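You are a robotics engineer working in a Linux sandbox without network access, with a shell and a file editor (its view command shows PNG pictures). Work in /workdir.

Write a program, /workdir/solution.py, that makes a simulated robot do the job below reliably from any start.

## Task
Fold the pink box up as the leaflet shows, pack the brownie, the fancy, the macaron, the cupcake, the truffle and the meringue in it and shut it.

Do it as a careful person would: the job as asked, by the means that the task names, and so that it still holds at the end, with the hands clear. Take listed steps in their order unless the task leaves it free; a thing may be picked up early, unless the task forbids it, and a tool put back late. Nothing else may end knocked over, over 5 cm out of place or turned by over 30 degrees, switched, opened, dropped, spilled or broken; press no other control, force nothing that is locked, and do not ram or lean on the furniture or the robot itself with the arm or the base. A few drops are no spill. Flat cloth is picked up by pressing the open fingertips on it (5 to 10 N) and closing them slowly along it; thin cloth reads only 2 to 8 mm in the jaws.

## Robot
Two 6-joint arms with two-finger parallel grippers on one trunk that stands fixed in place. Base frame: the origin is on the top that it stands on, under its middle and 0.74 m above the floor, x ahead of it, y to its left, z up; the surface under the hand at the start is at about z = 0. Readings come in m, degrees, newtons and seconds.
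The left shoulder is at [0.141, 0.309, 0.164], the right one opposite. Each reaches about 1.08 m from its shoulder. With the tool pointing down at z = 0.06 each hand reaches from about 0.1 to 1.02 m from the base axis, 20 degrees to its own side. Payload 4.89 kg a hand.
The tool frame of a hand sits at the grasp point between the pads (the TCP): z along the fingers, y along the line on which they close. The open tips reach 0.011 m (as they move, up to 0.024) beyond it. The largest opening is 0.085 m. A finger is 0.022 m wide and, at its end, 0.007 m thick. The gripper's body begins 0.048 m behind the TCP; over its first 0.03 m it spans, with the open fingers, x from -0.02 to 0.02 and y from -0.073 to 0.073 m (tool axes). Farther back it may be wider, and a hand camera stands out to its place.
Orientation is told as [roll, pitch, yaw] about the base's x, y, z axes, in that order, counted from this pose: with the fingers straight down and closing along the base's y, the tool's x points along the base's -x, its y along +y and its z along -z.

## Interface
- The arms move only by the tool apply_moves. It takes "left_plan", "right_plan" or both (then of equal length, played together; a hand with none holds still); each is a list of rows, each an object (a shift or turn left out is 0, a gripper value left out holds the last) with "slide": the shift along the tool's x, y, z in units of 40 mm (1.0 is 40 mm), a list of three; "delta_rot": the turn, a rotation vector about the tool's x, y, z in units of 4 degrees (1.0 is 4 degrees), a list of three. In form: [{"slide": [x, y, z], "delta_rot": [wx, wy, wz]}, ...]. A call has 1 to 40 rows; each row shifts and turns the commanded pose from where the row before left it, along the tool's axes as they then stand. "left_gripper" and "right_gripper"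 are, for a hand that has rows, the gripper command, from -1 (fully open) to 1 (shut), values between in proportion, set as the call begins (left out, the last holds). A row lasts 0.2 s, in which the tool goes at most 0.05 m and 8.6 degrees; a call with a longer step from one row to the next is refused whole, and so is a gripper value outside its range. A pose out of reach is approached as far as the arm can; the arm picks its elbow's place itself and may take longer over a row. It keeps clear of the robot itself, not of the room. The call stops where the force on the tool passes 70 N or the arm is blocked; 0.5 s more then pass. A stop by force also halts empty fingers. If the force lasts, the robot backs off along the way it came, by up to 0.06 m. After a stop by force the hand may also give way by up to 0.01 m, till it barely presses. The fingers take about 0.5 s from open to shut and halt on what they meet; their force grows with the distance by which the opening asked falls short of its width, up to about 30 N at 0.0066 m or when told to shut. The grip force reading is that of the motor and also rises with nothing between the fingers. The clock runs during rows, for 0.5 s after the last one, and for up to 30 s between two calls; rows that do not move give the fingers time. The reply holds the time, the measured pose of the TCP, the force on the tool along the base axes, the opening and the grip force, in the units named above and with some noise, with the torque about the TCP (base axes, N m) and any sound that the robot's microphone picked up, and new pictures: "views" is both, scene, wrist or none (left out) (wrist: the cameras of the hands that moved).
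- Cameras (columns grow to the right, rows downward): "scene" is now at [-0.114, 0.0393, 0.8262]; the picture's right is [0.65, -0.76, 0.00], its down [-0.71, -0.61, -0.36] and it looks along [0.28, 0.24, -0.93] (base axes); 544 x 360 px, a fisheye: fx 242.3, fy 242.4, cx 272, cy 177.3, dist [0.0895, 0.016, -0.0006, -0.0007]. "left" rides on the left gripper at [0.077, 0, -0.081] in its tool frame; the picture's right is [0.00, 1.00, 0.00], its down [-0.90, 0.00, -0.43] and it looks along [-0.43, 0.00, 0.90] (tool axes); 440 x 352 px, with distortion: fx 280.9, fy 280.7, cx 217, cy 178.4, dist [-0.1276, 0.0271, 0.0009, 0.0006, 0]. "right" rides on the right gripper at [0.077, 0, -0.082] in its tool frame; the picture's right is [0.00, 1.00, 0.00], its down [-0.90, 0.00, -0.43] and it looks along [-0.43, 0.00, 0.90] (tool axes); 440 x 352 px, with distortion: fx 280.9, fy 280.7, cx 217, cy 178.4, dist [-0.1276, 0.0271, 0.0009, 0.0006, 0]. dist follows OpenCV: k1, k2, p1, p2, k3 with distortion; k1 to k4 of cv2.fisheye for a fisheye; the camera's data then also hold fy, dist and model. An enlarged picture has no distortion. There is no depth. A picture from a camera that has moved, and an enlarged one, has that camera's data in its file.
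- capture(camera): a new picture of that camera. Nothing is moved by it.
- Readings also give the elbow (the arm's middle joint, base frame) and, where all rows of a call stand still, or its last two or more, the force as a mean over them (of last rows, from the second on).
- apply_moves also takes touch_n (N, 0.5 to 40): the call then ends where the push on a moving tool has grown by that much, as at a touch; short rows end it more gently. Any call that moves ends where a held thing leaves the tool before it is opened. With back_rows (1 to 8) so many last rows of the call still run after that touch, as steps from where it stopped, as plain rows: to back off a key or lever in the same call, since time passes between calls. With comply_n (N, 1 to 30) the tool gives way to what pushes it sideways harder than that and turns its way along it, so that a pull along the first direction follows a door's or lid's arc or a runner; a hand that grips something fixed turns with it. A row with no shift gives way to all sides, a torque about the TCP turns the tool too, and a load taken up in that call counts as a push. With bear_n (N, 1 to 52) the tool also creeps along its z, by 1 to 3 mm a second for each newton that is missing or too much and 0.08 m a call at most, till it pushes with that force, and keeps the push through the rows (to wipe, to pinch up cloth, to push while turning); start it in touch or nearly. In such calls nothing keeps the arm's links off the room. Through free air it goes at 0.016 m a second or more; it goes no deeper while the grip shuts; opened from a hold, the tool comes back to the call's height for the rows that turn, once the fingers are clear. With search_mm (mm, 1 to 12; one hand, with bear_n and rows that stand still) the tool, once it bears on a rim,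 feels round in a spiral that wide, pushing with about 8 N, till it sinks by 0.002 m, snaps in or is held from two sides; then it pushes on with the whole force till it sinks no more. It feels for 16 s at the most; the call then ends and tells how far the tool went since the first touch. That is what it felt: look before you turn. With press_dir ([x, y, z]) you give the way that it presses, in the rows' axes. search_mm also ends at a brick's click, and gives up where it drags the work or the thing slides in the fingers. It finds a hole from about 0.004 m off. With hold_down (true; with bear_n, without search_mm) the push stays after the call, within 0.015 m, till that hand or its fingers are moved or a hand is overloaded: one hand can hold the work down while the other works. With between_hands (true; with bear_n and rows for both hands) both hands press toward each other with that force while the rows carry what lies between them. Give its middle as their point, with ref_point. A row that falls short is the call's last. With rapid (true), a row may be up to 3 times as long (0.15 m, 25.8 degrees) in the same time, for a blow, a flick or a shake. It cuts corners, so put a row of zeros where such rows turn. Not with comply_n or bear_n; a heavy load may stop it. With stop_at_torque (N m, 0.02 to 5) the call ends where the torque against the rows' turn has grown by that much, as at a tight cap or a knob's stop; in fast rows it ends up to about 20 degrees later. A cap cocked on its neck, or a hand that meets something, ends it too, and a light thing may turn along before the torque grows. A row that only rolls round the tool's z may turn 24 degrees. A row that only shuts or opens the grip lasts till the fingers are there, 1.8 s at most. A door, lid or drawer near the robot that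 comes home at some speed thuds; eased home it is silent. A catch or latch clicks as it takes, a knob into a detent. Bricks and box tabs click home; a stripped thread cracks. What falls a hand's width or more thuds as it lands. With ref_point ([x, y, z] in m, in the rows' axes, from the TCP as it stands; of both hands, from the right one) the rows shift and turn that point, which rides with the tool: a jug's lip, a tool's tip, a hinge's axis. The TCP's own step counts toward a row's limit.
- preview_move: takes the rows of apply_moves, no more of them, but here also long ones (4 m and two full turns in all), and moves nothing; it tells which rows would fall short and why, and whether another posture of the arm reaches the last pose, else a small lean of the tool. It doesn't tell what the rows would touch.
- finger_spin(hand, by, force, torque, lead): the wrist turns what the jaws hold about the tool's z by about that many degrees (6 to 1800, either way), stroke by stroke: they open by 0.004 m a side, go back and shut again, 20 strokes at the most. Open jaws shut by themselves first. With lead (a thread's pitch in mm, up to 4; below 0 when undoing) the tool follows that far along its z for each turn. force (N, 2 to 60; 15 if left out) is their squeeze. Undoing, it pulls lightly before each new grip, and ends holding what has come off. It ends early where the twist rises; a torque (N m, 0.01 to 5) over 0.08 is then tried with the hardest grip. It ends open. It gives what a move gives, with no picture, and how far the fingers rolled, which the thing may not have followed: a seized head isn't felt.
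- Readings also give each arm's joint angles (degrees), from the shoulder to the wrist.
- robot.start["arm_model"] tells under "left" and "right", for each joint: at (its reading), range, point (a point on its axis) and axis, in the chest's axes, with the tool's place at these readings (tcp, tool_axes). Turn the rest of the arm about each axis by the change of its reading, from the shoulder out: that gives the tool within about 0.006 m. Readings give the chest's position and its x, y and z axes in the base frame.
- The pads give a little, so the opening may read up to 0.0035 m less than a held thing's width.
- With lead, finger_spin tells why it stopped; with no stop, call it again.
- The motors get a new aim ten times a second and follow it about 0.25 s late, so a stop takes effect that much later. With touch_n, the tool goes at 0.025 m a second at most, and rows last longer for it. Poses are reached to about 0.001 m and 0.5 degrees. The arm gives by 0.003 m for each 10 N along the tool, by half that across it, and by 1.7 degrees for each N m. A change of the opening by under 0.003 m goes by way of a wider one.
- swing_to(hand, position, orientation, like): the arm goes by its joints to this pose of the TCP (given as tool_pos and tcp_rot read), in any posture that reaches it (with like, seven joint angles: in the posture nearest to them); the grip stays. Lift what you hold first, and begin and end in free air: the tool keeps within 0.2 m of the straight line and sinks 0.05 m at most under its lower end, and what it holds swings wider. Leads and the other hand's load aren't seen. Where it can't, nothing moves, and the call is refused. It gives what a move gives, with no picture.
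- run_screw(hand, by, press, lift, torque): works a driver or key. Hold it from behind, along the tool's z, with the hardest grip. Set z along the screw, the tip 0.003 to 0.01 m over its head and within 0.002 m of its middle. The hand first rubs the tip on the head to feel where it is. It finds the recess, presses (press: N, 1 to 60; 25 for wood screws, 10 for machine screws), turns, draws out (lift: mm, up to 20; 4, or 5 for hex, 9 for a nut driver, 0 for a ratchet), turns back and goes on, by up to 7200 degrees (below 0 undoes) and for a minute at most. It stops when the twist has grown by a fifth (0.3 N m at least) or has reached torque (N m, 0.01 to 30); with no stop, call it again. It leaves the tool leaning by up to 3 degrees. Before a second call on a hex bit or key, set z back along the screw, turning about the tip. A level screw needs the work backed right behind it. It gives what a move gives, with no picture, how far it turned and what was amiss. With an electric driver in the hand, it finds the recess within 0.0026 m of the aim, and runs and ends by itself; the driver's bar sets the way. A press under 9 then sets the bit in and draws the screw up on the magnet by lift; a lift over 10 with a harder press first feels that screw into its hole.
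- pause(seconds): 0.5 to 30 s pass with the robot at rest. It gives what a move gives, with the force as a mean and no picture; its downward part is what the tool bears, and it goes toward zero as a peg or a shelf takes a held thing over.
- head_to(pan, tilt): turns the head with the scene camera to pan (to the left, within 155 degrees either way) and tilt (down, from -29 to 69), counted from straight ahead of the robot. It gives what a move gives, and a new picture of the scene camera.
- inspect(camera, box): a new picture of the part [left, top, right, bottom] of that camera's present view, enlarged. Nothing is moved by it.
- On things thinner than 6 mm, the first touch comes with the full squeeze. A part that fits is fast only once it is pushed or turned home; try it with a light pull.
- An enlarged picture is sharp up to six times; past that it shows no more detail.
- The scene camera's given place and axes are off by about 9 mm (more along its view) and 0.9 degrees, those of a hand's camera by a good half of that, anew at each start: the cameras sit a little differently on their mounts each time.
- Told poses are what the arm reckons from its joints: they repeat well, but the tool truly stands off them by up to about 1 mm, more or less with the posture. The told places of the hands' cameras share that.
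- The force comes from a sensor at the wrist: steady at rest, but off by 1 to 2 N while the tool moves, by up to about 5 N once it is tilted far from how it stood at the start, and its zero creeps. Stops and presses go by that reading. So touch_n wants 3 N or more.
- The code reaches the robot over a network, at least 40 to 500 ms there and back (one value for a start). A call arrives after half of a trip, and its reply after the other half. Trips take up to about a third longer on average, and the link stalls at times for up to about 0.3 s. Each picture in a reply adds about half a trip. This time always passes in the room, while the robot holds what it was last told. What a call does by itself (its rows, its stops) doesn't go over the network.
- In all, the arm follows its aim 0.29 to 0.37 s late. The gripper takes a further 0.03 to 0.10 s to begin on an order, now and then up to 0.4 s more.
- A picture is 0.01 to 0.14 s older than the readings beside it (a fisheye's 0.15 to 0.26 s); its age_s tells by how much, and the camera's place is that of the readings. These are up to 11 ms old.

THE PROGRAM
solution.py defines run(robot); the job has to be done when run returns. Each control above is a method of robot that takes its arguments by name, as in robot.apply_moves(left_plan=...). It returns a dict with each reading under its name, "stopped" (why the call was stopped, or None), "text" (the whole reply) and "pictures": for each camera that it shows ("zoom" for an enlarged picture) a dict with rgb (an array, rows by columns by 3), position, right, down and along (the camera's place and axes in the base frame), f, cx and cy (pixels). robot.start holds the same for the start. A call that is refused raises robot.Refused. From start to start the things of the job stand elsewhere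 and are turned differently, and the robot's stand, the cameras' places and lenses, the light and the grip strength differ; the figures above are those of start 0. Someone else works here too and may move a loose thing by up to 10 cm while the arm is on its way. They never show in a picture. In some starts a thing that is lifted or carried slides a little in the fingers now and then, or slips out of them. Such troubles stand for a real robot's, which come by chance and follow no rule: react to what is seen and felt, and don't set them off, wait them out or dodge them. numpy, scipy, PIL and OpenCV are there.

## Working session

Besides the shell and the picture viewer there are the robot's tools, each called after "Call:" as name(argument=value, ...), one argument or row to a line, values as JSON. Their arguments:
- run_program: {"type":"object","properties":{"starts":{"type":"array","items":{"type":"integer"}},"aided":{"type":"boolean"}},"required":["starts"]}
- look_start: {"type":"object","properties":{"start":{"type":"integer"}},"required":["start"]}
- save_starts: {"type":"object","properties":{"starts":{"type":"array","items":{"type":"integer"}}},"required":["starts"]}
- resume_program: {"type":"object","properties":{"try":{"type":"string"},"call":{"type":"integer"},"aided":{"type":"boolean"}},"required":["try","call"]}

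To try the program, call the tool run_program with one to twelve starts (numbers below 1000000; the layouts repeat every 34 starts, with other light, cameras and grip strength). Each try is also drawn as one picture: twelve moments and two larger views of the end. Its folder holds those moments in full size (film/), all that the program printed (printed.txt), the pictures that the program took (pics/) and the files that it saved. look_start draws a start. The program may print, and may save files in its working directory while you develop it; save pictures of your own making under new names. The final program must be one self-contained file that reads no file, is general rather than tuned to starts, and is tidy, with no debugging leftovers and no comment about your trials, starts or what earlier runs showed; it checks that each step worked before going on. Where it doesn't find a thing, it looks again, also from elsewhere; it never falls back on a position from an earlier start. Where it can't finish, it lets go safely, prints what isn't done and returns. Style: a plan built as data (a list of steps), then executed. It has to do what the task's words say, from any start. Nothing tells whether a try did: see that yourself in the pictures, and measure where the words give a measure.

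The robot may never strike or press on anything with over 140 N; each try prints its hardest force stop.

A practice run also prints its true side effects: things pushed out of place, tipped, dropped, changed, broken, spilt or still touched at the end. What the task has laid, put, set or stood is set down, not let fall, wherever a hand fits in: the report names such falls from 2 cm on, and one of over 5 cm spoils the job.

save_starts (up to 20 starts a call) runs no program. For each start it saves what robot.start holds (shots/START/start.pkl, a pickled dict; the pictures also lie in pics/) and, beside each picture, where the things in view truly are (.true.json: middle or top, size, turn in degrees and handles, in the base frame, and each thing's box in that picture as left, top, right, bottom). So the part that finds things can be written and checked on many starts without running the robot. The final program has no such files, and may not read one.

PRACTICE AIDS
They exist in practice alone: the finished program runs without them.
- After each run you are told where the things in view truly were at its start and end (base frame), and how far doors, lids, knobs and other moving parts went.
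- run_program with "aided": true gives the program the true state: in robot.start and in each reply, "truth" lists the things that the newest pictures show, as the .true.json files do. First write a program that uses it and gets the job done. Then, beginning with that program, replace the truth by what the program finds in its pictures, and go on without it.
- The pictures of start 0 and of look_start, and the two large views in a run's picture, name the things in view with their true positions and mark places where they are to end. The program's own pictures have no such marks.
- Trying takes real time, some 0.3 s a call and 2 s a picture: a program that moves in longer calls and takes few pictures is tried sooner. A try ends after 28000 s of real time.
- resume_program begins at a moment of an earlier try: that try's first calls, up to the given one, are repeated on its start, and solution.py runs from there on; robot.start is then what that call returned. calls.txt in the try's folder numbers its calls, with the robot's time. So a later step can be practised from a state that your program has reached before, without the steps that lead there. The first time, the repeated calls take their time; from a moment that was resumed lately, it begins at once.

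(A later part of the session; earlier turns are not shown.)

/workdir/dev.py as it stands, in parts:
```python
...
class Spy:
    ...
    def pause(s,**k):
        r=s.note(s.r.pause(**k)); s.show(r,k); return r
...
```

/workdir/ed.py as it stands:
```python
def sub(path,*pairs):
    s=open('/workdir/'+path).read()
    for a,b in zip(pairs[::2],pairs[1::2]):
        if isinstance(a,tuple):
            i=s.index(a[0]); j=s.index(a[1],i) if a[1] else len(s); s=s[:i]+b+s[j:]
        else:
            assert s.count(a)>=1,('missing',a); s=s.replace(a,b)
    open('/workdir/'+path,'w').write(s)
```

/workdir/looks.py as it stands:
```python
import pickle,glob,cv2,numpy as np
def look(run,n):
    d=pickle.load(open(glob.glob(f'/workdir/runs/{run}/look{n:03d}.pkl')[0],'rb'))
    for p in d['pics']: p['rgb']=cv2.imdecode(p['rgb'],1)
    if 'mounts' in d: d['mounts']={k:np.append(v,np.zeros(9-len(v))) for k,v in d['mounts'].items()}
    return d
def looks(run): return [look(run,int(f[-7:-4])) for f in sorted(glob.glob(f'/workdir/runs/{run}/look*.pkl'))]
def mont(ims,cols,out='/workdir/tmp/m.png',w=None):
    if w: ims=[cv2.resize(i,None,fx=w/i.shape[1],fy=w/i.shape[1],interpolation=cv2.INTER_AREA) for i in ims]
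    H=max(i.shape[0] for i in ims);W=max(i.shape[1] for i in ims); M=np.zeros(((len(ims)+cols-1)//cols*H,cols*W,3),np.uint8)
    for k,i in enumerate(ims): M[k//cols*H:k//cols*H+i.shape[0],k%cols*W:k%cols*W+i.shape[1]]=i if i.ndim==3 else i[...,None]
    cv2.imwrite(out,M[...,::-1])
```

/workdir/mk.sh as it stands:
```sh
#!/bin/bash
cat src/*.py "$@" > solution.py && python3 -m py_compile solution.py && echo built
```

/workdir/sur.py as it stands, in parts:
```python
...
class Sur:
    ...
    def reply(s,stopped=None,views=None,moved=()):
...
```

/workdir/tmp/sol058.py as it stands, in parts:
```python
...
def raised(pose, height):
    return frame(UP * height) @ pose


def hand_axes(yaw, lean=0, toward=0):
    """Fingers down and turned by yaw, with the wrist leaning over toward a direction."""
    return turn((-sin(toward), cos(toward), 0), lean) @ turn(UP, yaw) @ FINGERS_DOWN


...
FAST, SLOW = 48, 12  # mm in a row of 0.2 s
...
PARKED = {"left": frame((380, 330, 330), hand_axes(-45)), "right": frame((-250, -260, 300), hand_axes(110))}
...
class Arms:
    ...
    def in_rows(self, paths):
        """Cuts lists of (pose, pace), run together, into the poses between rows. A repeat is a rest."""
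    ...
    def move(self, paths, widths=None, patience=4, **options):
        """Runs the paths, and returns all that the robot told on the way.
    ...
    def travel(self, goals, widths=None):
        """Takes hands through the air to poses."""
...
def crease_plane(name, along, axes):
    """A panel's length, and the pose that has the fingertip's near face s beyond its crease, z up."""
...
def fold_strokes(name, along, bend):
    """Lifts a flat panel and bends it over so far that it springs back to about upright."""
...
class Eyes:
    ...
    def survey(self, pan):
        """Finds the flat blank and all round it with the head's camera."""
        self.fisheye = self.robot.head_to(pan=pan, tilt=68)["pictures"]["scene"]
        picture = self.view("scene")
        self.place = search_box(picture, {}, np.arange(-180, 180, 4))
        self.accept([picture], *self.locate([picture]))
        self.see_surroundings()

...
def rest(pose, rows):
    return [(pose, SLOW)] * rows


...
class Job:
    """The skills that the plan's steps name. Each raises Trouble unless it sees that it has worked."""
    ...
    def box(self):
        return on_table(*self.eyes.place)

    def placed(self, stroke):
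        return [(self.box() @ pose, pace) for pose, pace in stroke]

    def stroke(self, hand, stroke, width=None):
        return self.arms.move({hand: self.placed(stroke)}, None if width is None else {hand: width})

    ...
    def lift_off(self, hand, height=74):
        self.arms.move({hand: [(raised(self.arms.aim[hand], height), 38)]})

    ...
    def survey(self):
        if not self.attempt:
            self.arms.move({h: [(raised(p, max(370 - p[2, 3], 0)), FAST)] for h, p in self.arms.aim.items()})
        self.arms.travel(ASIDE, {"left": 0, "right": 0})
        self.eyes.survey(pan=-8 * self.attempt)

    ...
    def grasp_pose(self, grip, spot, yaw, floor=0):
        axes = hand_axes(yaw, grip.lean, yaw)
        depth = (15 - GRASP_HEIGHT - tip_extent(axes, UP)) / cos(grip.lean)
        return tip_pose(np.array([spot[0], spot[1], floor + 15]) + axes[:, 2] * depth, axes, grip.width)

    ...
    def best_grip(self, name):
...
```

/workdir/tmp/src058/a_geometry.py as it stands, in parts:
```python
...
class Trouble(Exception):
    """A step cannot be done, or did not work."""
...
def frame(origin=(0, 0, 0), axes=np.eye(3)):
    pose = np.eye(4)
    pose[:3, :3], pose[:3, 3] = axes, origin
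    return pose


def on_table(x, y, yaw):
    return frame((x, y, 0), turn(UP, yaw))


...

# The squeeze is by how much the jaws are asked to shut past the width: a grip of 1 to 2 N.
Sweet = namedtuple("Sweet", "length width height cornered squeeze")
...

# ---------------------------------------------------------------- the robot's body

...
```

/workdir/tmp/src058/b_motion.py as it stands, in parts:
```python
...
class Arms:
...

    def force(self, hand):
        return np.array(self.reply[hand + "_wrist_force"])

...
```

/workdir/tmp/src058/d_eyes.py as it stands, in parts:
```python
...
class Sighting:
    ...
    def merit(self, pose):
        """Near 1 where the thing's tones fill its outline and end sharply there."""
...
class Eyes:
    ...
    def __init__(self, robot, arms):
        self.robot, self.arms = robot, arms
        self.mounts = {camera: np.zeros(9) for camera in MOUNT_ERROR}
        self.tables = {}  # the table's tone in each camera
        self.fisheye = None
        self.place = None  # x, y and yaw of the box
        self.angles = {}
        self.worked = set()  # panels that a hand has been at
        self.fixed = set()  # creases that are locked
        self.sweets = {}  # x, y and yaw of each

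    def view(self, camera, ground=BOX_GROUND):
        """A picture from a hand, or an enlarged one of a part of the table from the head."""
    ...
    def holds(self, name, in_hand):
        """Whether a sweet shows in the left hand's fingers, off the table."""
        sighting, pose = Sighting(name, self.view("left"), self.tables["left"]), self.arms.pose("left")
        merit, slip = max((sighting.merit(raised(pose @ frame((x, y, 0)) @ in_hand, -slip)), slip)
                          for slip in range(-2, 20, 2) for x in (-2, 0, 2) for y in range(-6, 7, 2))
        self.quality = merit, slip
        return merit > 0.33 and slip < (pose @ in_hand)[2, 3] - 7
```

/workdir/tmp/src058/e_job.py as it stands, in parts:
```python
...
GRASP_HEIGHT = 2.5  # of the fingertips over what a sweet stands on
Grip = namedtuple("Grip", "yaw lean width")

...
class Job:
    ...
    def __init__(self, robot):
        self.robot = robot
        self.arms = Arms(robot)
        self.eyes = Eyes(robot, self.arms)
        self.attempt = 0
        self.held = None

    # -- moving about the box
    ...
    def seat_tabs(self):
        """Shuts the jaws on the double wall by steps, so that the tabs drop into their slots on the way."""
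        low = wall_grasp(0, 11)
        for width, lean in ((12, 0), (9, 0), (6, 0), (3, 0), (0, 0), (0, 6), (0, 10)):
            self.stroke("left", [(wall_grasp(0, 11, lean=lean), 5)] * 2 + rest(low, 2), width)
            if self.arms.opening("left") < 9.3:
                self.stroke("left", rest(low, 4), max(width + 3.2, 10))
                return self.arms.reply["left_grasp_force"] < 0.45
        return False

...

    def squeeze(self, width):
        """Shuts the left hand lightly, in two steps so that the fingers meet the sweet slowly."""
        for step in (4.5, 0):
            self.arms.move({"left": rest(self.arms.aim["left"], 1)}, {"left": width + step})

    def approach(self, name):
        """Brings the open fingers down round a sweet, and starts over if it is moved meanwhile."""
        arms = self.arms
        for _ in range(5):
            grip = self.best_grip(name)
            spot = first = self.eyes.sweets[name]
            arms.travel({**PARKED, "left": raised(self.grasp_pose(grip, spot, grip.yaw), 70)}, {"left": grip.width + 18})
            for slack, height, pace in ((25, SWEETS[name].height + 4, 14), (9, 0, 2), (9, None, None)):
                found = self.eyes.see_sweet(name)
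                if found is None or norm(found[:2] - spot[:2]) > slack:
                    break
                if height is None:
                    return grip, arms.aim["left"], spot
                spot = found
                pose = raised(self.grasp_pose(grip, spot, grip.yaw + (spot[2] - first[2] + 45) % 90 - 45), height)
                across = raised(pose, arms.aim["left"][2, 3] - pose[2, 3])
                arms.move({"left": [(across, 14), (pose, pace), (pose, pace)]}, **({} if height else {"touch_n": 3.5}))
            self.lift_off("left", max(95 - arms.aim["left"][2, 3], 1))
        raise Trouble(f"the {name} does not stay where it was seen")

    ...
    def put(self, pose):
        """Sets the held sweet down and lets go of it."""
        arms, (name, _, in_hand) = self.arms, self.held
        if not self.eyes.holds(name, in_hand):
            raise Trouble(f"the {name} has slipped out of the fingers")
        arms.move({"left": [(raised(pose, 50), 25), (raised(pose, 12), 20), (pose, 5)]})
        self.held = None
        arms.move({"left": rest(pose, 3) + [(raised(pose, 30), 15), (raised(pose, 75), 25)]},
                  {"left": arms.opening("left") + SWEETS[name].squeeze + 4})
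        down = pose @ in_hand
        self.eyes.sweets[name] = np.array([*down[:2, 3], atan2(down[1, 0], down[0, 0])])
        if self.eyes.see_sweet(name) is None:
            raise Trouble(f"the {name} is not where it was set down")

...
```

View /workdir/tmp/m.png

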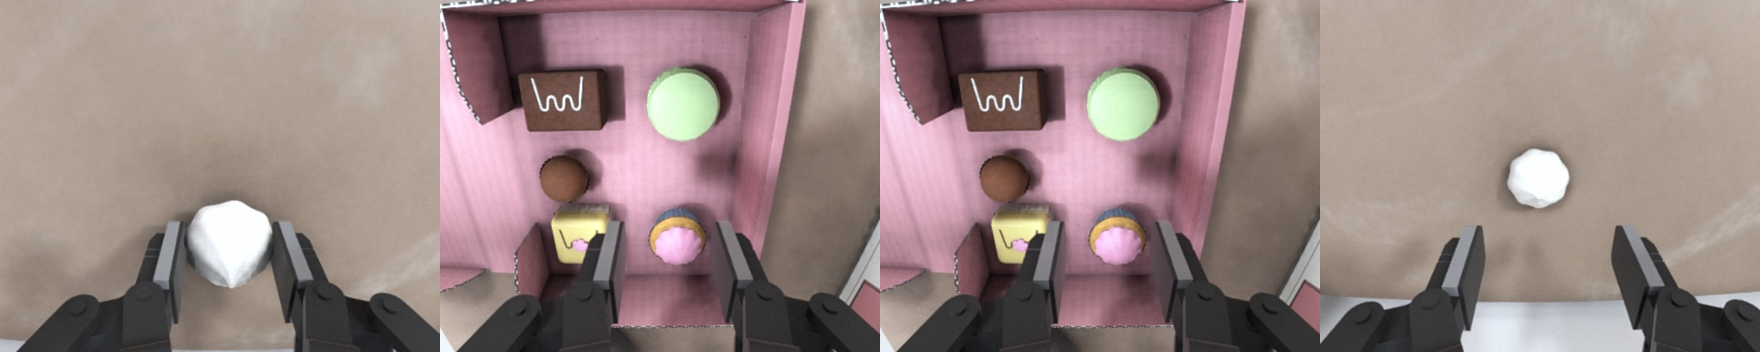

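```bash
cd /workdir && cat > e10.py <<'E'

def run(robot):
    R=Spy(robot,True); job=Job(R); A=job.arms; E=job.eyes; job.survey()
    for name,first,step,top in (('meringue',40.4,.3,14),('macaron',40.6,.5,5),('truffle',29.6,.6,5)):
        t=R.T.get(name)
        if not t: continue
        E.sweets[name]=np.array([t['centre'][0]*1000,t['centre'][1]*1000,t['yaw']]); g=job.best_grip(name)
        if name=='meringue': g=g._replace(yaw=g.yaw+int(t['centre'][0]*1000)%4*9)
        pose=job.grasp_pose(g,E.sweets[name],g.yaw)
        A.travel({**PARKED,'left':raised(pose,70)},{'left':58}); A.move({'left':[(pose,10)]}); out=[]
        R.show=lambda r,k:None
        for w in first-step*np.arange(14):
            told=A.move({'left':rest(pose,1)},{'left':w+4.5})+A.move({'left':rest(pose,1)},{'left':w}); f0=A.reply['left_grasp_force']
            r=R.pause(seconds=.5); f=r['left_grasp_force']; out.append(f'{w:.1f}:{f0:.1f}/{f:.1f}'+('!' if 'heard' in told else ''))
            if f>top or 'heard' in told: break
        R.capture(camera='left'); print(name,'lean',g.lean,'rel',round(g.yaw-t['yaw']),'turned',R.T[name]['yaw']-t['yaw'],*out,re.findall('heard.*',told))
        A.move({'left':rest(pose,2)+[(raised(pose,70),20)]},{'left':58})
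E
./mk.sh dev.py e10.py
```

```text
built
```

Call:
run_program(
  starts=[8,1,13,3],
  aided=true,
)

```text
start 8: the program ran to its end; ended at 142 s after 100 calls; force stops 0; side effects: none; picture: runs/059_start8/film.png
truly, at the start (base frame, m): pink box middle [0.054, -0.177, 0.001], turned 173.0 degrees; brownie middle [0.112, 0.189, 0.011], turned 94.0 degrees; pink box inside top [0.054, -0.178, 0.002], turned 173.0 degrees; fancy middle [0.416, 0.036, 0.012], turned 150.0 degrees; macaron middle [0.286, 0.035, 0.012], turned -124.0 degrees; cupcake middle [0.571, 0.273, 0.018], turned 173.0 degrees; truffle middle [0.48, 0.365, 0.013], turned 57.0 degrees; meringue middle [0.393, 0.193, 0.016], turned -8.0 degrees; leaflet middle [0.446, -0.24, 0.133], turned -79.0 degrees; plug middle [0.25, 0.34, 0.014], turned -168.0 degrees
truly, at the end (base frame, m): pink box middle [0.054, -0.177, 0.001], turned 173.0 degrees; brownie middle [0.112, 0.189, 0.011], turned 94.0 degrees; pink box inside top [0.054, -0.178, 0.002], turned 173.0 degrees; fancy middle [0.416, 0.036, 0.012], turned 150.0 degrees; macaron middle [0.285, 0.035, 0.012], turned -124.0 degrees; cupcake middle [0.571, 0.273, 0.018], turned 173.0 degrees; truffle middle [0.48, 0.365, 0.013], turned 57.0 degrees; meringue middle [0.393, 0.193, 0.016], turned -9.0 degrees; plug middle [0.25, 0.34, 0.014], turned -168.0 degrees; pink box right back ear middle [-0.085, -0.265, 0.001], turned to 0.0 degrees (shut 90.0, open 0.0); pink box right lid wing middle [-0.089, -0.372, 0.001], turned to 0.0 degrees (shut 90.0, open 0.0); pink box right side middle [-0.072, -0.161, 0.001], turned to 0.0 degrees (shut 90.0, open 0.0); pink box right front ear middle [-0.059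, -0.056, 0.001], turned to -0.0 degrees (shut 90.0, open 0.0); pink box back wall middle [0.041, -0.282, 0.001], turned to -0.0 degrees (shut 90.0, open 0.0); pink box lid middle [0.029, -0.383, 0.001], turned to 0.0 degrees (shut 90.0, open 0.0)
truly, parts that move: pink box right back ear turns from 90 (shut) to 0 (open) degrees: 0 at the start, 0 to 0 on the way, 0 at the end; pink box right lid wing turns from 90 (shut) to 0 (open) degrees: 0 at the start, 0 to 0 on the way, 0 at the end; pink box right side turns from 90 (shut) to 0 (open) degrees: 0 at the start, 0 to 0 on the way, 0 at the end; pink box right front ear turns from 90 (shut) to 0 (open) degrees: -0 at the start, -0 to -0 on the way, -0 at the end; pink box back wall turns from 90 (shut) to 0 (open) degrees: -0 at the start, -0 to -0 on the way, -0 at the end; pink box lid turns from 90 (shut) to 0 (open) degrees: 0 at the start, 0 to 0 on the way, 0 at the end; pink box left front ear turns from 90 (shut) to 0 (open) degrees: -0 at the start, -0 to -0 on the way, -0 at the end; pink box inner wall turns from 90 (shut) to 0 (open) degrees: -0 at the start, -0 to -0 on the way, -0 at the end
meringue lean 0 rel 9 turned -1.0 40.4:0.0/0.0 40.1:0.0/0.1 39.8:0.1/0.0 39.5:0.1/0.0 39.2:0.1/0.1 38.9:0.8/0.6 38.6:0.5/0.6 38.3:1.2/1.1 38.0:2.3/2.4 37.7:3.0/2.1 37.4:2.2/2.2 37.1:1.9/2.3 36.8:2.1/2.8 36.5:2.1/1.7 []
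macaron lean 0 rel 75 turned 0.0 40.6:1.3/1.2 40.1:23.1/1.5 39.6:1.9/2.4 39.1:2.8/2.3 38.6:4.2/4.8 38.1:5.3/5.1 []
truffle lean 0 rel 0 turned 0.0 29.6:0.8/1.2 29.0:20.6/1.9 28.4:2.2/2.4 27.8:3.2/4.0 27.2:4.5/4.9 26.6:4.6/5.1 []

start 1: the program ran to its end; ended at 165 s after 108 calls; force stops 0; side effects: none; picture: runs/059_start1/film.png
truly, at the start (base frame, m): pink box middle [0.087, -0.188, 0.001], turned 142.0 degrees; brownie middle [0.273, 0.003, 0.011], turned 0.0 degrees; pink box inside top [0.087, -0.189, 0.002], turned 142.0 degrees; fancy middle [0.224, 0.186, 0.012], turned -25.0 degrees; macaron middle [0.438, 0.157, 0.012], turned -136.0 degrees; cupcake middle [0.524, 0.252, 0.018], turned -9.0 degrees; truffle middle [0.555, 0.369, 0.013], turned -21.0 degrees; meringue middle [0.217, 0.278, 0.016], turned 19.0 degrees; leaflet middle [0.429, -0.22, 0.133], turned -85.0 degrees; plug middle [0.25, 0.39, 0.014], turned -168.0 degrees; pink box left front ear middle [0.253, -0.183, 0.001], turned to -0.0 degrees (shut 90.0, open 0.0); pink box inner wall middle [0.188, -0.061, 0.001], turned to -0.0 degrees (shut 90.0, open 0.0)
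truly, at the end (base frame, m): pink box middle [0.087, -0.188, 0.001], turned 142.0 degrees; brownie middle [0.273, 0.003, 0.011], turned 0.0 degrees; pink box inside top [0.087, -0.189, 0.002], turned 142.0 degrees; fancy middle [0.224, 0.186, 0.012], turned -25.0 degrees; macaron middle [0.438, 0.157, 0.012], turned -136.0 degrees; cupcake middle [0.524, 0.252, 0.018], turned -9.0 degrees; truffle middle [0.555, 0.369, 0.013], turned -20.0 degrees; meringue middle [0.217, 0.278, 0.016], turned 20.0 degrees; plug middle [0.25, 0.39, 0.014], turned -168.0 degrees; pink box right lid wing middle [-0.136, -0.281, 0.001], turned to 0.0 degrees (shut 90.0, open 0.0); pink box right back ear middle [-0.077, -0.192, 0.001], turned to 0.0 degrees (shut 90.0, open 0.0); pink box lid flap middle [-0.102, -0.428, 0.001], turned to 0.0 degrees (shut 90.0, open 0.0); pink box lid middle [-0.041, -0.351, 0.001], turned to -0.0 degrees (shut 90.0, open 0.0); pink box back wall middle [0.022, -0.271, 0.001], turned to -0.0 degrees (shut 90.0, open 0.0); pink box right side middle [-0.012, -0.109, 0.001], turned to 0.0 degrees (shut 90.0, open 0.0)
truly, parts that move: pink box left front ear turns from 90 (shut) to 0 (open) degrees: -0 at the start, -0 to -0 on the way, -0 at the end; pink box inner wall turns from 90 (shut) to 0 (open) degrees: -0 at the start, -0 to -0 on the way, -0 at the end; pink box right lid wing turns from 90 (shut) to 0 (open) degrees: 0 at the start, 0 to 0 on the way, 0 at the end; pink box right back ear turns from 90 (shut) to 0 (open) degrees: 0 at the start, 0 to 0 on the way, 0 at the end; pink box lid flap turns from 90 (shut) to 0 (open) degrees: 0 at the start, 0 to 0 on the way, 0 at the end; pink box lid turns from 90 (shut) to 0 (open) degrees: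 -0 at the start, -0 to -0 on the way, -0 at the end; pink box back wall turns from 90 (shut) to 0 (open) degrees: -0 at the start, -0 to -0 on the way, -0 at the end; pink box right side turns from 90 (shut) to 0 (open) degrees: 0 at the start, 0 to 0 on the way, 0 at the end
meringue lean 12 rel 294 turned 1.0 40.4:0.0/0.0 40.1:0.1/0.0 39.8:0.0/0.0 39.5:0.1/0.2 39.2:1.3/1.3 38.9:0.8/0.2 38.6:1.8/2.4 38.3:2.6/2.6 38.0:3.2/3.1 37.7:3.2/4.0 37.4:5.4/5.4 37.1:4.0/4.3 36.8:5.3/5.6 36.5:6.4/6.5 []
macaron lean 0 rel 45 turned 0.0 40.6:1.8/1.5 40.1:0.2/0.8 39.6:2.1/2.2 39.1:2.0/3.1 38.6:5.4/5.9 []
truffle lean 0 rel 345 turned 1.0 29.6:0.1/0.0 29.0:1.1/1.0 28.4:2.2/1.6 27.8:2.8/2.3 27.2:1.3/1.0 26.6:2.3/2.4 26.0:3.0/3.2 25.4:5.3/4.9 24.8:6.0/6.2 []

start 13: the program ran to its end; ended at 160 s after 125 calls; force stops 0; side effects: taste truffle broken; picture: runs/059_start13/film.png
truly, at the start (base frame, m): pink box middle [0.126, -0.188, 0.001], turned 175.0 degrees; brownie middle [0.107, 0.155, 0.011], turned 66.0 degrees; pink box inside top [0.126, -0.189, 0.002], turned 175.0 degrees; fancy middle [0.317, 0.209, 0.012], turned 62.0 degrees; macaron middle [0.28, -0.005, 0.012], turned 11.0 degrees; cupcake middle [0.541, 0.238, 0.018], turned -91.0 degrees; truffle middle [0.434, 0.228, 0.013], turned -178.0 degrees; meringue middle [0.221, 0.064, 0.016], turned 4.0 degrees; leaflet middle [0.471, -0.105, 0.133], turned -89.0 degrees; pink box left front ear middle [0.262, -0.094, 0.001], turned to -0.0 degrees (shut 90.0, open 0.0); pink box left side middle [0.252, -0.2, 0.001], turned to 0.0 degrees (shut 90.0, open 0.0); plug middle [0.25, 0.34, 0.014], turned -168.0 degrees
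truly, at the end (base frame, m): pink box middle [0.126, -0.188, 0.001], turned 175.0 degrees; brownie middle [0.107, 0.155, 0.011], turned 66.0 degrees; pink box inside top [0.126, -0.189, 0.002], turned 175.0 degrees; fancy middle [0.317, 0.209, 0.012], turned 62.0 degrees; macaron middle [0.28, -0.005, 0.012], turned 11.0 degrees; cupcake middle [0.541, 0.238, 0.018], turned -91.0 degrees; truffle middle [0.434, 0.228, 0.013], turned -178.0 degrees; meringue middle [0.22, 0.126, 0.016], turned 11.0 degrees; plug middle [0.25, 0.34, 0.014], turned -168.0 degrees; leaflet middle [0.471, -0.105, 0.133], turned -89.0 degrees; pink box left front ear middle [0.262, -0.094, 0.001], turned to -0.0 degrees (shut 90.0, open 0.0); pink box right back ear middle [-0.01, -0.281, 0.001], turned to 0.0 degrees (shut 90.0, open 0.0); pink box right side middle [-0.001, -0.176, 0.001], turned to 0.0 degrees (shut 90.0, open 0.0); pink box inner wall middle [0.141, -0.027, 0.001], turned to -0.0 degrees (shut 90.0, open 0.0); pink box right lid wing middle [-0.012, -0.387, 0.001], turned to 0.0 degrees (shut 90.0, open 0.0); pink box wall top middle [0.139, -0.055, 0.001], turned to -0.0 degrees (shut 90.0, open 0.0)
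truly, parts that move: pink box left front ear turns from 90 (shut) to 0 (open) degrees: -0 at the start, -0 to -0 on the way, -0 at the end; pink box left side turns from 90 (shut) to 0 (open) degrees: 0 at the start, 0 to 0 on the way, 0 at the end; pink box right back ear turns from 90 (shut) to 0 (open) degrees: 0 at the start, 0 to 0 on the way, 0 at the end; pink box right side turns from 90 (shut) to 0 (open) degrees: 0 at the start, 0 to 0 on the way, 0 at the end; pink box right lid wing turns from 90 (shut) to 0 (open) degrees: 0 at the start, 0 to 0 on the way, 0 at the end; pink box right front ear turns from 90 (shut) to 0 (open) degrees: -0 at the start, -0 to -0 on the way, -0 at the end; pink box inner wall turns from 90 (shut) to 0 (open) degrees: -0 at the start, -0 to -0 on the way, -0 at the end; pink box wall top turns from 90 (shut) to 0 (open) degrees: -0 at the start, -0 to -0 on the way, -0 at the end
meringue lean 0 rel 9 turned 7.0 40.4:0.1/0.0 40.1:0.1/0.0 39.8:0.1/0.2 39.5:0.0/0.0 39.2:0.1/0.0 38.9:0.1/0.0 38.6:0.0/0.0 38.3:0.1/0.0 38.0:0.0/0.1 37.7:0.1/0.1 37.4:0.2/0.0 37.1:0.1/0.0 36.8:0.2/0.1 36.5:0.1/0.0 []
macaron lean 0 rel 0 turned 0.0 40.6:0.4/0.2 40.1:0.5/0.3 39.6:2.3/2.0 39.1:2.9/3.2 38.6:4.3/4.5 38.1:6.3/5.9 []
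truffle lean 0 rel 195 turned 0.0 29.6:0.1/0.1 29.0:1.6/1.7 28.4:2.3/2.5 27.8:3.0/3.0 27.2:0.4/0.6 26.6:0.8/1.4 26.0:2.6/2.6 25.4:2.8/3.2 24.8:2.1/1.7 24.2:2.7/2.6 23.6:2.5/2.3 23.0:2.1/2.4 22.4:6.1/6.8 []

start 3: the program ran to its end; ended at 143 s after 109 calls; force stops 0; side effects: none; picture: runs/059_start3/film.png
truly, at the start (base frame, m): pink box middle [0.152, -0.25, 0.001], turned 178.0 degrees; brownie middle [0.348, 0.095, 0.011], turned -62.0 degrees; pink box inside top [0.152, -0.251, 0.002], turned 178.0 degrees; fancy middle [0.019, 0.157, 0.012], turned -146.0 degrees; macaron middle [0.381, 0.004, 0.012], turned 34.0 degrees; cupcake middle [0.42, 0.401, 0.018], turned -161.0 degrees; meringue middle [0.462, 0.159, 0.016], turned -152.0 degrees; leaflet middle [0.443, -0.281, 0.133], turned -104.0 degrees; plug middle [0.25, 0.34, 0.014], turned -168.0 degrees; pink box left front ear middle [0.283, -0.149, 0.001], turned to -0.0 degrees (shut 90.0, open 0.0); pink box left side middle [0.279, -0.255, 0.001], turned to 0.0 degrees (shut 90.0, open 0.0)
truly, at the end (base frame, m): pink box middle [0.152, -0.25, 0.001], turned 178.0 degrees; brownie middle [0.348, 0.095, 0.011], turned -62.0 degrees; pink box inside top [0.152, -0.251, 0.002], turned 178.0 degrees; fancy middle [0.019, 0.157, 0.012], turned -146.0 degrees; macaron middle [0.381, 0.004, 0.012], turned 34.0 degrees; truffle middle [0.148, 0.302, 0.013], turned -97.0 degrees; meringue middle [0.461, 0.159, 0.016], turned -151.0 degrees; plug middle [0.25, 0.34, 0.014], turned -168.0 degrees; pink box inner wall middle [0.159, -0.088, 0.001], turned to -0.0 degrees (shut 90.0, open 0.0); pink box right side middle [0.025, -0.244, 0.001], turned to 0.0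 degrees (shut 90.0, open 0.0); pink box right back ear middle [0.021, -0.349, 0.001], turned to 0.0 degrees (shut 90.0, open 0.0); pink box wall top middle [0.158, -0.116, 0.001], turned to -0.0 degrees (shut 90.0, open 0.0); pink box right front ear middle [0.03, -0.138, 0.001], turned to -0.0 degrees (shut 90.0, open 0.0); pink box front wall middle [0.156, -0.144, 0.001], turned to -0.0 degrees (shut 90.0, open 0.0)
truly, parts that move: pink box left front ear turns from 90 (shut) to 0 (open) degrees: -0 at the start, -0 to -0 on the way, -0 at the end; pink box left side turns from 90 (shut) to 0 (open) degrees: 0 at the start, 0 to 0 on the way, 0 at the end; pink box right side turns from 90 (shut) to 0 (open) degrees: 0 at the start, 0 to 0 on the way, 0 at the end; pink box right front ear turns from 90 (shut) to 0 (open) degrees: -0 at the start, -0 to -0 on the way, -0 at the end; pink box right back ear turns from 90 (shut) to 0 (open) degrees: 0 at the start, 0 to 0 on the way, 0 at the end; pink box inner wall turns from 90 (shut) to 0 (open) degrees: -0 at the start, -0 to -0 on the way, -0 at the end; pink box wall top turns from 90 (shut) to 0 (open) degrees: -0 at the start, -0 to -0 on the way, -0 at the end; pink box front wall turns from 90 (shut) to 0 (open) degrees: -0 at the start, -0 to -0 on the way, -0 at the end
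meringue lean 0 rel 18 turned 1.0 40.4:0.1/0.0 40.1:0.1/0.0 39.8:0.1/0.0 39.5:0.1/0.1 39.2:0.1/0.1 38.9:0.1/0.1 38.6:0.1/0.0 38.3:1.3/0.7 38.0:1.8/2.3 37.7:1.8/1.7 37.4:2.0/1.8 37.1:1.7/2.2 36.8:3.6/2.8 36.5:4.1/3.5 []
macaron lean 0 rel 240 turned 0.0 40.6:0.1/0.0 40.1:1.3/0.9 39.6:1.7/1.3 39.1:2.1/1.8 38.6:3.7/3.5 38.1:3.4/3.6 37.6:4.1/4.0 37.1:6.3/5.7 []
truffle lean 40 rel 45 turned 0.0 29.6:0.1/0.1 29.0:1.0/0.3 28.4:1.4/1.5 27.8:2.2/2.1 27.2:3.3/3.3 26.6:3.4/3.6 26.0:5.5/5.9 []
```

```bash
cd /workdir
python3 - <<'E'
from ed import sub
sub('src/a_geometry.py',("# The squeeze is by","# ---------------------------------------------------------------- the robot's body"),'''# The squeeze is how far past its width the jaws must be asked to shut for a grip of about 1.5 N.
Sweet = namedtuple("Sweet", "length width height cornered squeeze")
SWEETS = {
    "brownie": Sweet(46, 34, 22, True, 3.8),
    "fancy": Sweet(40, 40, 24, True, 2.0),
    "macaron": Sweet(41, 41, 23, False, 1.6),
    "cupcake": Sweet(40, 40, 37, False, 4.4),
    "truffle": Sweet(31, 31, 27, False, 2.6),
    "meringue": Sweet(40, 40, 31, False, 1.2),
}

''')
sub('src/b_motion.py','''    def force(self, hand):''','''    def grip(self, hand):
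        return self.reply[hand + "_grasp_force"]

    def force(self, hand):''')
sub('src/e_job.py','self.arms.reply["left_grasp_force"] < 0.45','self.arms.grip("left") < 0.45',
'Grip = namedtuple','FIRM = 1.3  # N: enough to carry a sweet, and far too little to dent it\nGrip = namedtuple',
("    def squeeze(self, width):","    def approach(self"),'''    def squeeze(self, widths):
        """Shuts the left hand to one width after another, each from a little wider, till its grip is firm."""
        for width in widths:
            for slack, rows in ((4.5, 1), (0, 4)):
                self.arms.move({"left": rest(self.arms.aim["left"], rows)}, {"left": width + slack})
            if self.arms.grip("left") > FIRM:
                return
        raise Trouble("there is nothing between the fingers")

''',
("        arms = self.arms\n        grip, pose, found","        self.held = None\n        arms.move({\"left\": rest(pose, 3)"),'''        arms, squeeze = self.arms, SWEETS[name].squeeze
        grip, pose, found = self.approach(name)
        in_hand = np.linalg.inv(pose) @ on_table(*found)
        widths = iter(np.arange(grip.width - squeeze, 18, -squeeze / 4))
        for _ in range(4):
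            self.squeeze(widths)
            arms.move({"left": [(raised(pose, 15), 6)]})
            if arms.grip("left") > FIRM / 2.5 and self.eyes.holds(name, in_hand):
                self.held = name, pose, in_hand
                del self.eyes.sweets[name]
                arms.move({"left": [(raised(pose, 58), 25)]})
                return grip
            arms.move({"left": [(raised(pose, 5), 5)]})
            arms.move({"left": rest(raised(pose, 5), 2) + [(pose, 5)]}, {"left": grip.width + 8})
        raise Trouble(f"the {name} does not come up with the fingers")

    def put(self, pose):
        """Sets the held sweet down and lets go of it."""
        arms, (name, _, in_hand) = self.arms, self.held
        if not self.eyes.holds(name, in_hand):
            raise Trouble(f"the {name} has slipped out of the fingers")
        low = raised(pose, max(self.eyes.slip - 2, 0))
        arms.move({"left": [(raised(pose, 50), 25), (raised(low, 12), 20), (low, 5)]})
''','rest(pose, 3) + [(raised(pose, 30), 15)','rest(low, 3) + [(raised(pose, 30), 15)')
sub('src/d_eyes.py','''        self.sweets = {}  # x, y and yaw of each
''','''        self.sweets = {}  # x, y and yaw of each
        self.slip = 0  # how far the held sweet has slid down in the fingers
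''','''        merit, slip = max((sighting.merit(raised(pose @ frame((x, y, 0)) @ in_hand, -slip)), slip)
                          for slip''','''        merit, self.slip = max((sighting.merit(raised(pose @ frame((x, y, 0)) @ in_hand, -slip)), slip)
                               for slip''','self.quality = merit, slip','self.quality = merit, self.slip','and slip < (pose','and self.slip < (pose')
E
sed -n '96,104p' runs/057_start5/calls.txt; python3 -c "
from looks import *
for n in (10,11): d=look('057_start5',n); print(d['t'],d['est'][0].tolist(),d['place'],d['furn'])"
```

```text
96 154.4 s pause
97 154.6 s capture
98 156.0 s pause
99 156.2 s capture
100 156.7 s preview_move
101 158.4 s apply_moves
102 162.3 s apply_moves
103 163.7 s apply_moves
104 165.2 s apply_moves
146.1 [97.30113014937093, -183.20859482219467, 6.424233212368872] [  97. -186.    7.] (array([ 386.875, -291.5  ,   -9.375]), array([ 6.39875e+02, -2.25000e+01, -6.25000e-01]))
152.8 [97.29129342097528, -183.27960465985433, 6.477364190252505] [  97. -186.    7.] (array([ 386.875, -291.5  ,   -9.375]), array([ 6.39875e+02, -2.25000e+01, -6.25000e-01]))
```

```bash
cd /workdir && cat > e11.py <<'E'

def run(robot):
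    R=Spy(robot); job=Job(R); A=job.arms; job.eyes.place=np.array([97.29129342097528, -183.27960465985433, 6.477364190252505])
    st=fold_strokes('right side',20,168)[0]; A.aim['right']=job.box()@st[0][0]
    P=A.in_rows({'right':job.placed(st)})['right']; print(A.force('left'),A.force('right'))
    for a,b in ((1,11),(11,13),(13,14),(14,15),(15,16),(16,17),(17,18),(18,19),(19,22)):
        A.move({'right':[(p,FAST) for p in P[a:b]]},views='scene'); print('   ',b-1,P[b-1][:3,3],A.pose('right')[:3,3]-P[b-1][:3,3],A.force('left'),R.T['pink box right side']['now'])
E
./mk.sh dev.py e11.py
```

```text
built
```

Call:
resume_program(
  try="057_start5",
  call=101,
  aided=true,
)

```text
start 5: the program ran to its end; ended at 172 s after 9 calls; force stops 0; side effects: cake box is still touched; cake box right side is still touched; picture: runs/060_start5/film.png
truly, at the start (base frame, m): pink box middle [0.153, -0.22, 0.001], turned -163.0 degrees; brownie middle [0.277, 0.119, 0.011], turned -112.0 degrees; pink box inside top [0.153, -0.221, 0.002], turned -163.0 degrees; fancy middle [0.079, 0.086, 0.012], turned 49.0 degrees; macaron middle [0.002, 0.201, 0.012], turned -130.0 degrees; cupcake middle [0.314, -0.002, 0.018], turned 120.0 degrees; truffle middle [0.55, 0.304, 0.013], turned 152.0 degrees; meringue middle [0.418, 0.326, 0.016], turned -57.0 degrees; leaflet middle [0.482, -0.302, 0.133], turned -98.0 degrees; plug middle [0.25, 0.34, 0.014], turned -168.0 degrees; pink box left back ear middle [0.305, -0.283, 0.001], turned to 0.0 degrees (shut 90.0, open 0.0); pink box left side middle [0.274, -0.183, 0.001], turned to 0.0 degrees (shut 90.0, open 0.0); pink box left lid wing middle [0.327, -0.387, 0.001], turned to 0.0 degrees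 (shut 90.0, open 0.0); pink box left front ear middle [0.243, -0.081, 0.001], turned to -0.0 degrees (shut 90.0, open 0.0)
truly, at the end (base frame, m): pink box middle [0.1, -0.187, 0.001], turned -173.0 degrees; brownie middle [0.277, 0.119, 0.011], turned -112.0 degrees; pink box inside top [0.1, -0.188, 0.002], turned -173.0 degrees; fancy middle [0.079, 0.086, 0.012], turned 49.0 degrees; macaron middle [0.002, 0.201, 0.012], turned -130.0 degrees; cupcake middle [0.314, -0.002, 0.018], turned 120.0 degrees; truffle middle [0.55, 0.304, 0.013], turned 152.0 degrees; meringue middle [0.418, 0.326, 0.016], turned -57.0 degrees; pink box left side middle [0.201, -0.175, 0.027], turned to 89.7 degrees (shut 90.0, open 0.0); pink box right side middle [-0.024, -0.201, 0.011], turned to 21.8 degrees (shut 90.0, open 0.0); pink box right front ear middle [-0.036, -0.096, 0.011], turned to 0.2 degrees (shut 90.0, open 0.0); pink box left front ear middle [0.208, -0.075, 0.027], turned to -41.1 degrees (shut 90.0, open 0.0); pink box front wall middle [0.088, -0.082, 0.001], turned to 0.2 degrees (shut 90.0, open 0.0); pink box back wall middle [0.113, -0.292, 0.001], turned to 0.1 degrees (shut 90.0, open 0.0); pink box right back ear middle [-0.012, -0.306, 0.011], turned to 0.1 degrees (shut 90.0, open 0.0); pink box wall top middle [0.085, -0.054, 0.001], turned to 0.0 degrees (shut 90.0, open 0.0)
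truly, parts that move: pink box left back ear turns from 90 (shut) to 0 (open) degrees: 0 at the start, -78.9 to 0 on the way, -42.4 at the end; pink box left side turns from 90 (shut) to 0 (open) degrees: 0 at the start, 0 to 163.2 on the way, 89.7 at the end; pink box left lid wing turns from 90 (shut) to 0 (open) degrees: 0 at the start, 0 to 0.1 on the way, 0.1 at the end; pink box left front ear turns from 90 (shut) to 0 (open) degrees: -0 at the start, -77.2 to -0 on the way, -41.1 at the end; pink box right front ear turns from 90 (shut) to 0 (open) degrees: -0 at the start, -0 to 0.2 on the way, 0.2 at the end; pink box right side turns from 90 (shut) to 0 (open) degrees: 0 at the start, 0 to 21.8 on the way, 21.8 at the end; pink box front wall turns from 90 (shut) to 0 (open) degrees: -0 at the start, -0 to 0.2 on the way, 0.2 at the end; pink box wall top turns from 90 (shut) to 0 (open) degrees: -0 at the start, -0 to -0 on the way, 0 at the end
[-3.7  5.8 20.3] [ 0.3  0.2 -0.2]
161 R10 o0.0 g16.4 F[0,-1,6] B[ 97. -186. 7.] t0 ls=90 lfe=-41
    10 [ -73.5 -182.5   23. ] [ 0.4 -0.2  1.4] [-3.3  4.8 20. ] 0.1
163 R2 o0.0 g16.8 F[-3,-2,7] B[ 97. -186. 7.] t0
    12 [ -69.1 -182.    23. ] [-0.3  0.2  1.2] [-3.2  4.7 19.7] 0.1
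164 R1 o0.0 g11.5 F[-8,-2,8] B[ 97. -186. 7.] t0
    13 [ -66.9 -181.8   23. ] [-1.6  0.1  1.4] [-2.7  4.7 19.5] 0.1
165 R1 o0.0 g11.2 F[-11,-1,7] B[ 98. -187. 7.] t0
    14 [ -64.7 -181.5   23. ] [-2.3  0.1  1.4] [ 0.1  3.1 18.5] 0.1
166 R1 o0.0 g11.2 F[-15,-1,7] B[ 99. -187. 7.] t0
    15 [ -62.6 -181.3   23. ] [-2.9  0.2  1.5] [ 3.7  2.3 17.7] 0.1
168 R1 o0.0 g10.9 F[-14,-1,7] B[ 100. -187. 7.] t0
    16 [ -62.6 -181.3   23. ] [-2.8  0.2  1.5] [ 3.8  1.7 17.7] 0.1
169 R1 o0.0 g11.0 F[-11,0,0] B[ 100. -187. 7.] t0 rs=4
    17 [ -62.4 -181.3   28.3] [-2.6 -0.  -0.6] [ 4.5  1.9 17.7] 3.6
170 R1 o0.0 g11.6 F[-9,0,-1] B[ 100. -187. 7.] t0 rs=8
    18 [ -61.8 -181.2   32.3] [-2.6 -0.4 -0.6] [ 4.6  1.8 17.4] 8.2
172 R3 o0.0 g10.7 F[-12,-2,2] B[ 100. -187. 7.] t0 rs=22
    21 [ -58.2 -180.8   43.9] [-2.7 -0.4 -0.3] [ 5.6  1.8 17.3] 21.7
```

```bash
cd /workdir && cat > e11.py <<'E'

def run(robot):
    R=Spy(robot,True); job=Job(R); A=job.arms; job.eyes.place=np.array([97.29129342097528, -183.27960465985433, 6.477364190252505])
    R.show=lambda r,k:None
    st=fold_strokes('right side',20,168)[0]; A.aim['right']=job.box()@st[0][0]
    def go(tag,st):
        try: job.stroke('right',st); print(tag,'ok',end='; ')
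        except Trouble as t: print(tag,re.findall(r'row \d+|\d+ N',str(t)),end='; '); job.lift_off('right',30)
    go('same',st)
    job.lift_off('right',10)
    length,at=crease_plane('right side',20,hand_axes(0))
    for z,pace in ((-1.2,2.3),(-1.2,1),(-.3,2.3),(-2,2.3),(-2,1),(-2,4)):
        for s in (24,21,18):
            go((z,pace,s),[(at(length+s,12),12),(at(length+s,3),4.5),(at(length+s,z),1.1),(at(length+s,z),1),(at(length+s-13,z),pace),(at(length+s-13,z),1),(at(length+s-13,12),4.5)])
        print()
E
./mk.sh dev.py e11.py
```

```text
built
```

Call:
resume_program(
  try="057_start5",
  call=101,
)

```text
start 5: the program ran to its end; ended at 260 s after 22 calls; force stops 2, the hardest at 70 N; side effects: cake box is still touched; picture: runs/061_start5/film.png
truly, at the start (base frame, m): pink box middle [0.153, -0.22, 0.001], turned -163.0 degrees; brownie middle [0.277, 0.119, 0.011], turned -112.0 degrees; pink box inside top [0.153, -0.221, 0.002], turned -163.0 degrees; fancy middle [0.079, 0.086, 0.012], turned 49.0 degrees; macaron middle [0.002, 0.201, 0.012], turned -130.0 degrees; cupcake middle [0.314, -0.002, 0.018], turned 120.0 degrees; truffle middle [0.55, 0.304, 0.013], turned 152.0 degrees; meringue middle [0.418, 0.326, 0.016], turned -57.0 degrees; leaflet middle [0.482, -0.302, 0.133], turned -98.0 degrees; plug middle [0.25, 0.34, 0.014], turned -168.0 degrees; pink box left back ear middle [0.305, -0.283, 0.001], turned to 0.0 degrees (shut 90.0, open 0.0); pink box left side middle [0.274, -0.183, 0.001], turned to 0.0 degrees (shut 90.0, open 0.0); pink box left lid wing middle [0.327, -0.387, 0.001], turned to 0.0 degrees (shut 90.0, open 0.0); pink box left front ear middle [0.243, -0.081, 0.001], turned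 to -0.0 degrees (shut 90.0, open 0.0)
truly, at the end (base frame, m): pink box middle [0.1, -0.187, 0.001], turned -174.0 degrees; brownie middle [0.277, 0.119, 0.011], turned -112.0 degrees; pink box inside top [0.1, -0.188, 0.002], turned -174.0 degrees; fancy middle [0.079, 0.086, 0.012], turned 49.0 degrees; macaron middle [0.002, 0.201, 0.012], turned -130.0 degrees; cupcake middle [0.314, -0.002, 0.018], turned 120.0 degrees; pink box left side middle [0.2, -0.176, 0.027], turned to 89.7 degrees (shut 90.0, open 0.0); pink box right side middle [-0.026, -0.201, 0.007], turned to 13.5 degrees (shut 90.0, open 0.0); pink box right front ear middle [-0.038, -0.096, 0.007], turned to 0.1 degrees (shut 90.0, open 0.0); pink box left front ear middle [0.208, -0.075, 0.027], turned to -41.0 degrees (shut 90.0, open 0.0); pink box left back ear middle [0.23, -0.271, 0.027], turned to -42.3 degrees (shut 90.0, open 0.0); pink box front wall middle [0.088, -0.082, 0.001], turned to 0.1 degrees (shut 90.0, open 0.0); pink box back wall middle [0.111, -0.292, 0.001], turned to 0.0 degrees (shut 90.0, open 0.0); pink box right back ear middle [-0.014, -0.306, 0.007], turned to 0.1 degrees (shut 90.0, open 0.0); pink box wall top middle [0.084, -0.054, 0.001], turned to -0.0 degrees (shut 90.0, open 0.0); pink box inner wall middle [0.081, -0.026, 0.001], turned to -0.0 degrees (shut 90.0, open 0.0)
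truly, parts that move: pink box left back ear turns from 90 (shut) to 0 (open) degrees: 0 at the start, -42.4 to 0 on the way, -42.3 at the end; pink box left side turns from 90 (shut) to 0 (open) degrees: 0 at the start, 0 to 89.7 on the way, 89.7 at the end; pink box left lid wing turns from 90 (shut) to 0 (open) degrees: 0 at the start, 0 to 0 on the way, 0 at the end; pink box left front ear turns from 90 (shut) to 0 (open) degrees: -0 at the start, -41.1 to -0 on the way, -41 at the end; pink box right side turns from 90 (shut) to 0 (open) degrees: 0.1 at the start, 0.1 to 13.5 on the way, 13.5 at the end; pink box front wall turns from 90 (shut) to 0 (open) degrees: 0.2 at the start, 0.1 to 0.2 on the way, 0.1 at the end; pink box back wall turns from 90 (shut) to 0 (open) degrees: 0.1 at the start, 0 to 0.1 on the way, 0 at the end; pink box right front ear turns from 90 (shut) to 0 (open) degrees: 0.2 at the start, 0.1 to 0.2 on the way, 0.1 at the end
same ok; (-1.2, 2.3, 24) ok; (-1.2, 2.3, 21) ok; (-1.2, 2.3, 18) ['row 16', '70 N']; 
(-1.2, 1, 24) ok; (-1.2, 1, 21) ok; (-1.2, 1, 18) ok; 
(-0.3, 2.3, 24) ok; (-0.3, 2.3, 21) ok; (-0.3, 2.3, 18) ok; 
(-2, 2.3, 24) ok; (-2, 2.3, 21) ok; (-2, 2.3, 18) ['row 16', '70 N']; 
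(-2, 1, 24) ok; (-2, 1, 21) ok; (-2, 1, 18) ok; 
(-2, 4, 24) ok; (-2, 4, 21) ok; (-2, 4, 18) ok;
```

```bash
cd /workdir && cat > e11.py <<'E'

def run(robot):
    R=Spy(robot,True); job=Job(R); A=job.arms; job.eyes.place=np.array([97.29129342097528, -183.27960465985433, 6.477364190252505])
    R.show=lambda r,k:None
    for z,pace,tilt in ((-1.5,2.3,0),(-1.5,1,0),(-.2,2.3,0),(-1.5,2.3,2),(-1.5,2.3,-2)):
        length,at=crease_plane('right side',20,hand_axes(0,tilt,180)); out=[]
        for i in range(14):
            s=18+.3*(i%5)
            try: job.stroke('right',[(at(length+s,6),12),(at(length+s,3),4.5),(at(length+s,z),1.1),(at(length+s,z),1),(at(length+s-13,z),pace),(at(length+s-13,z),1),(at(length+s-13,6),4.5)]); out.append('.')
            except Trouble as t: out.append(re.findall(r'row (\d+)',str(t))[0]); job.lift_off('right',10)
        print(z,pace,tilt,*out)
E
./mk.sh dev.py e11.py
```

```text
built
```

Call:
resume_program(
  try="057_start5",
  call=101,
)

```text
start 5: the program ran to its end; ended at 488 s after 74 calls; force stops 4, the hardest at 70 N; side effects: cake box is still touched; picture: runs/062_start5/film.png
truly, at the start (base frame, m): pink box middle [0.153, -0.22, 0.001], turned -163.0 degrees; brownie middle [0.277, 0.119, 0.011], turned -112.0 degrees; pink box inside top [0.153, -0.221, 0.002], turned -163.0 degrees; fancy middle [0.079, 0.086, 0.012], turned 49.0 degrees; macaron middle [0.002, 0.201, 0.012], turned -130.0 degrees; cupcake middle [0.314, -0.002, 0.018], turned 120.0 degrees; truffle middle [0.55, 0.304, 0.013], turned 152.0 degrees; meringue middle [0.418, 0.326, 0.016], turned -57.0 degrees; leaflet middle [0.482, -0.302, 0.133], turned -98.0 degrees; plug middle [0.25, 0.34, 0.014], turned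 -168.0 degrees; pink box left back ear middle [0.305, -0.283, 0.001], turned to 0.0 degrees (shut 90.0, open 0.0); pink box left side middle [0.274, -0.183, 0.001], turned to 0.0 degrees (shut 90.0, open 0.0); pink box left lid wing middle [0.327, -0.387, 0.001], turned to 0.0 degrees (shut 90.0, open 0.0); pink box left front ear middle [0.243, -0.081, 0.001], turned to -0.0 degrees (shut 90.0, open 0.0)
truly, at the end (base frame, m): pink box middle [0.098, -0.187, 0.001], turned -173.0 degrees; brownie middle [0.277, 0.119, 0.011], turned -112.0 degrees; pink box inside top [0.098, -0.189, 0.002], turned -173.0 degrees; fancy middle [0.079, 0.086, 0.012], turned 49.0 degrees; macaron middle [0.002, 0.201, 0.012], turned -130.0 degrees; cupcake middle [0.314, -0.002, 0.018], turned 120.0 degrees; pink box left side middle [0.198, -0.176, 0.027], turned to 89.6 degrees (shut 90.0, open 0.0); pink box right side middle [-0.029, -0.202, 0.001], turned to 0.1 degrees (shut 90.0, open 0.0); pink box right front ear middle [-0.041, -0.096, 0.001], turned to 0.1 degrees (shut 90.0, open 0.0); pink box left front ear middle [0.205, -0.075, 0.027], turned to -40.8 degrees (shut 90.0, open 0.0); pink box left back ear middle [0.228, -0.27, 0.027], turned to -42.1 degrees (shut 90.0, open 0.0); pink box front wall middle [0.085, -0.082, 0.001], turned to 0.0 degrees (shut 90.0, open 0.0); pink box back wall middle [0.11, -0.292, 0.001], turned to 0.0 degrees (shut 90.0, open 0.0); pink box right back ear middle [-0.016, -0.306, 0.001], turned to 0.1 degrees (shut 90.0, open 0.0); pink box wall top middle [0.082, -0.054, 0.001], turned to -0.0 degrees (shut 90.0, open 0.0); pink box inner wall middle [0.079, -0.026, 0.001], turned to -0.0 degrees (shut 90.0, open 0.0)
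truly, parts that move: pink box left back ear turns from 90 (shut) to 0 (open) degrees: 0 at the start, -42.4 to 0 on the way, -42.1 at the end; pink box left side turns from 90 (shut) to 0 (open) degrees: 0 at the start, 0 to 89.7 on the way, 89.6 at the end; pink box left lid wing turns from 90 (shut) to 0 (open) degrees: 0 at the start, 0 to 0 on the way, 0 at the end; pink box left front ear turns from 90 (shut) to 0 (open) degrees: -0 at the start, -41.1 to -0 on the way, -40.8 at the end; pink box right side turns from 90 (shut) to 0 (open) degrees: 0.1 at the start, 0.1 to 0.1 on the way, 0.1 at the end; pink box front wall turns from 90 (shut) to 0 (open) degrees: 0.2 at the start, 0 to 0.2 on the way, 0 at the end; pink box back wall turns from 90 (shut) to 0 (open) degrees: 0.1 at the start, 0 to 0.1 on the way, 0 at the end; pink box right front ear turns from 90 (shut) to 0 (open) degrees: 0.2 at the start, 0.1 to 0.2 on the way, 0.1 at the end
-1.5 2.3 0 . . . . . . . . . . . . . 14
-1.5 1 0 . . . . . . . . . . . . . .
-0.2 2.3 0 . . . . . . . . . . . 14 . .
-1.5 2.3 2 . . . . . . 17 . . . . . . .
-1.5 2.3 -2 15 . . . . . . . . . . . . .
```

```bash
cd /workdir && grep -ho "hardest press[^']*" runs/*/printed.txt | sort | uniq -c | sort -rn | head -5; grep -ho "hardest at [0-9]* N" runs/*/printed.txt | sort | uniq -c; python3 - <<'E'
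from ed import sub
sub('e11.py','((-1.5,2.3,0),(-1.5,1,0),(-.2,2.3,0),(-1.5,2.3,2),(-1.5,2.3,-2))','((-1.2,1,0),(-1.2,1,0),(-1.2,2.3,0),(-1.2,1,0))','range(14)','range(18)')
E
./mk.sh dev.py e11.py
```

```text
      4 hardest press of base, trunk or arm so far: 51 N
     80 hardest at 70 N
      2 hardest at 72 N
      1 hardest at 73 N
     24 hardest at 84 N
built
```

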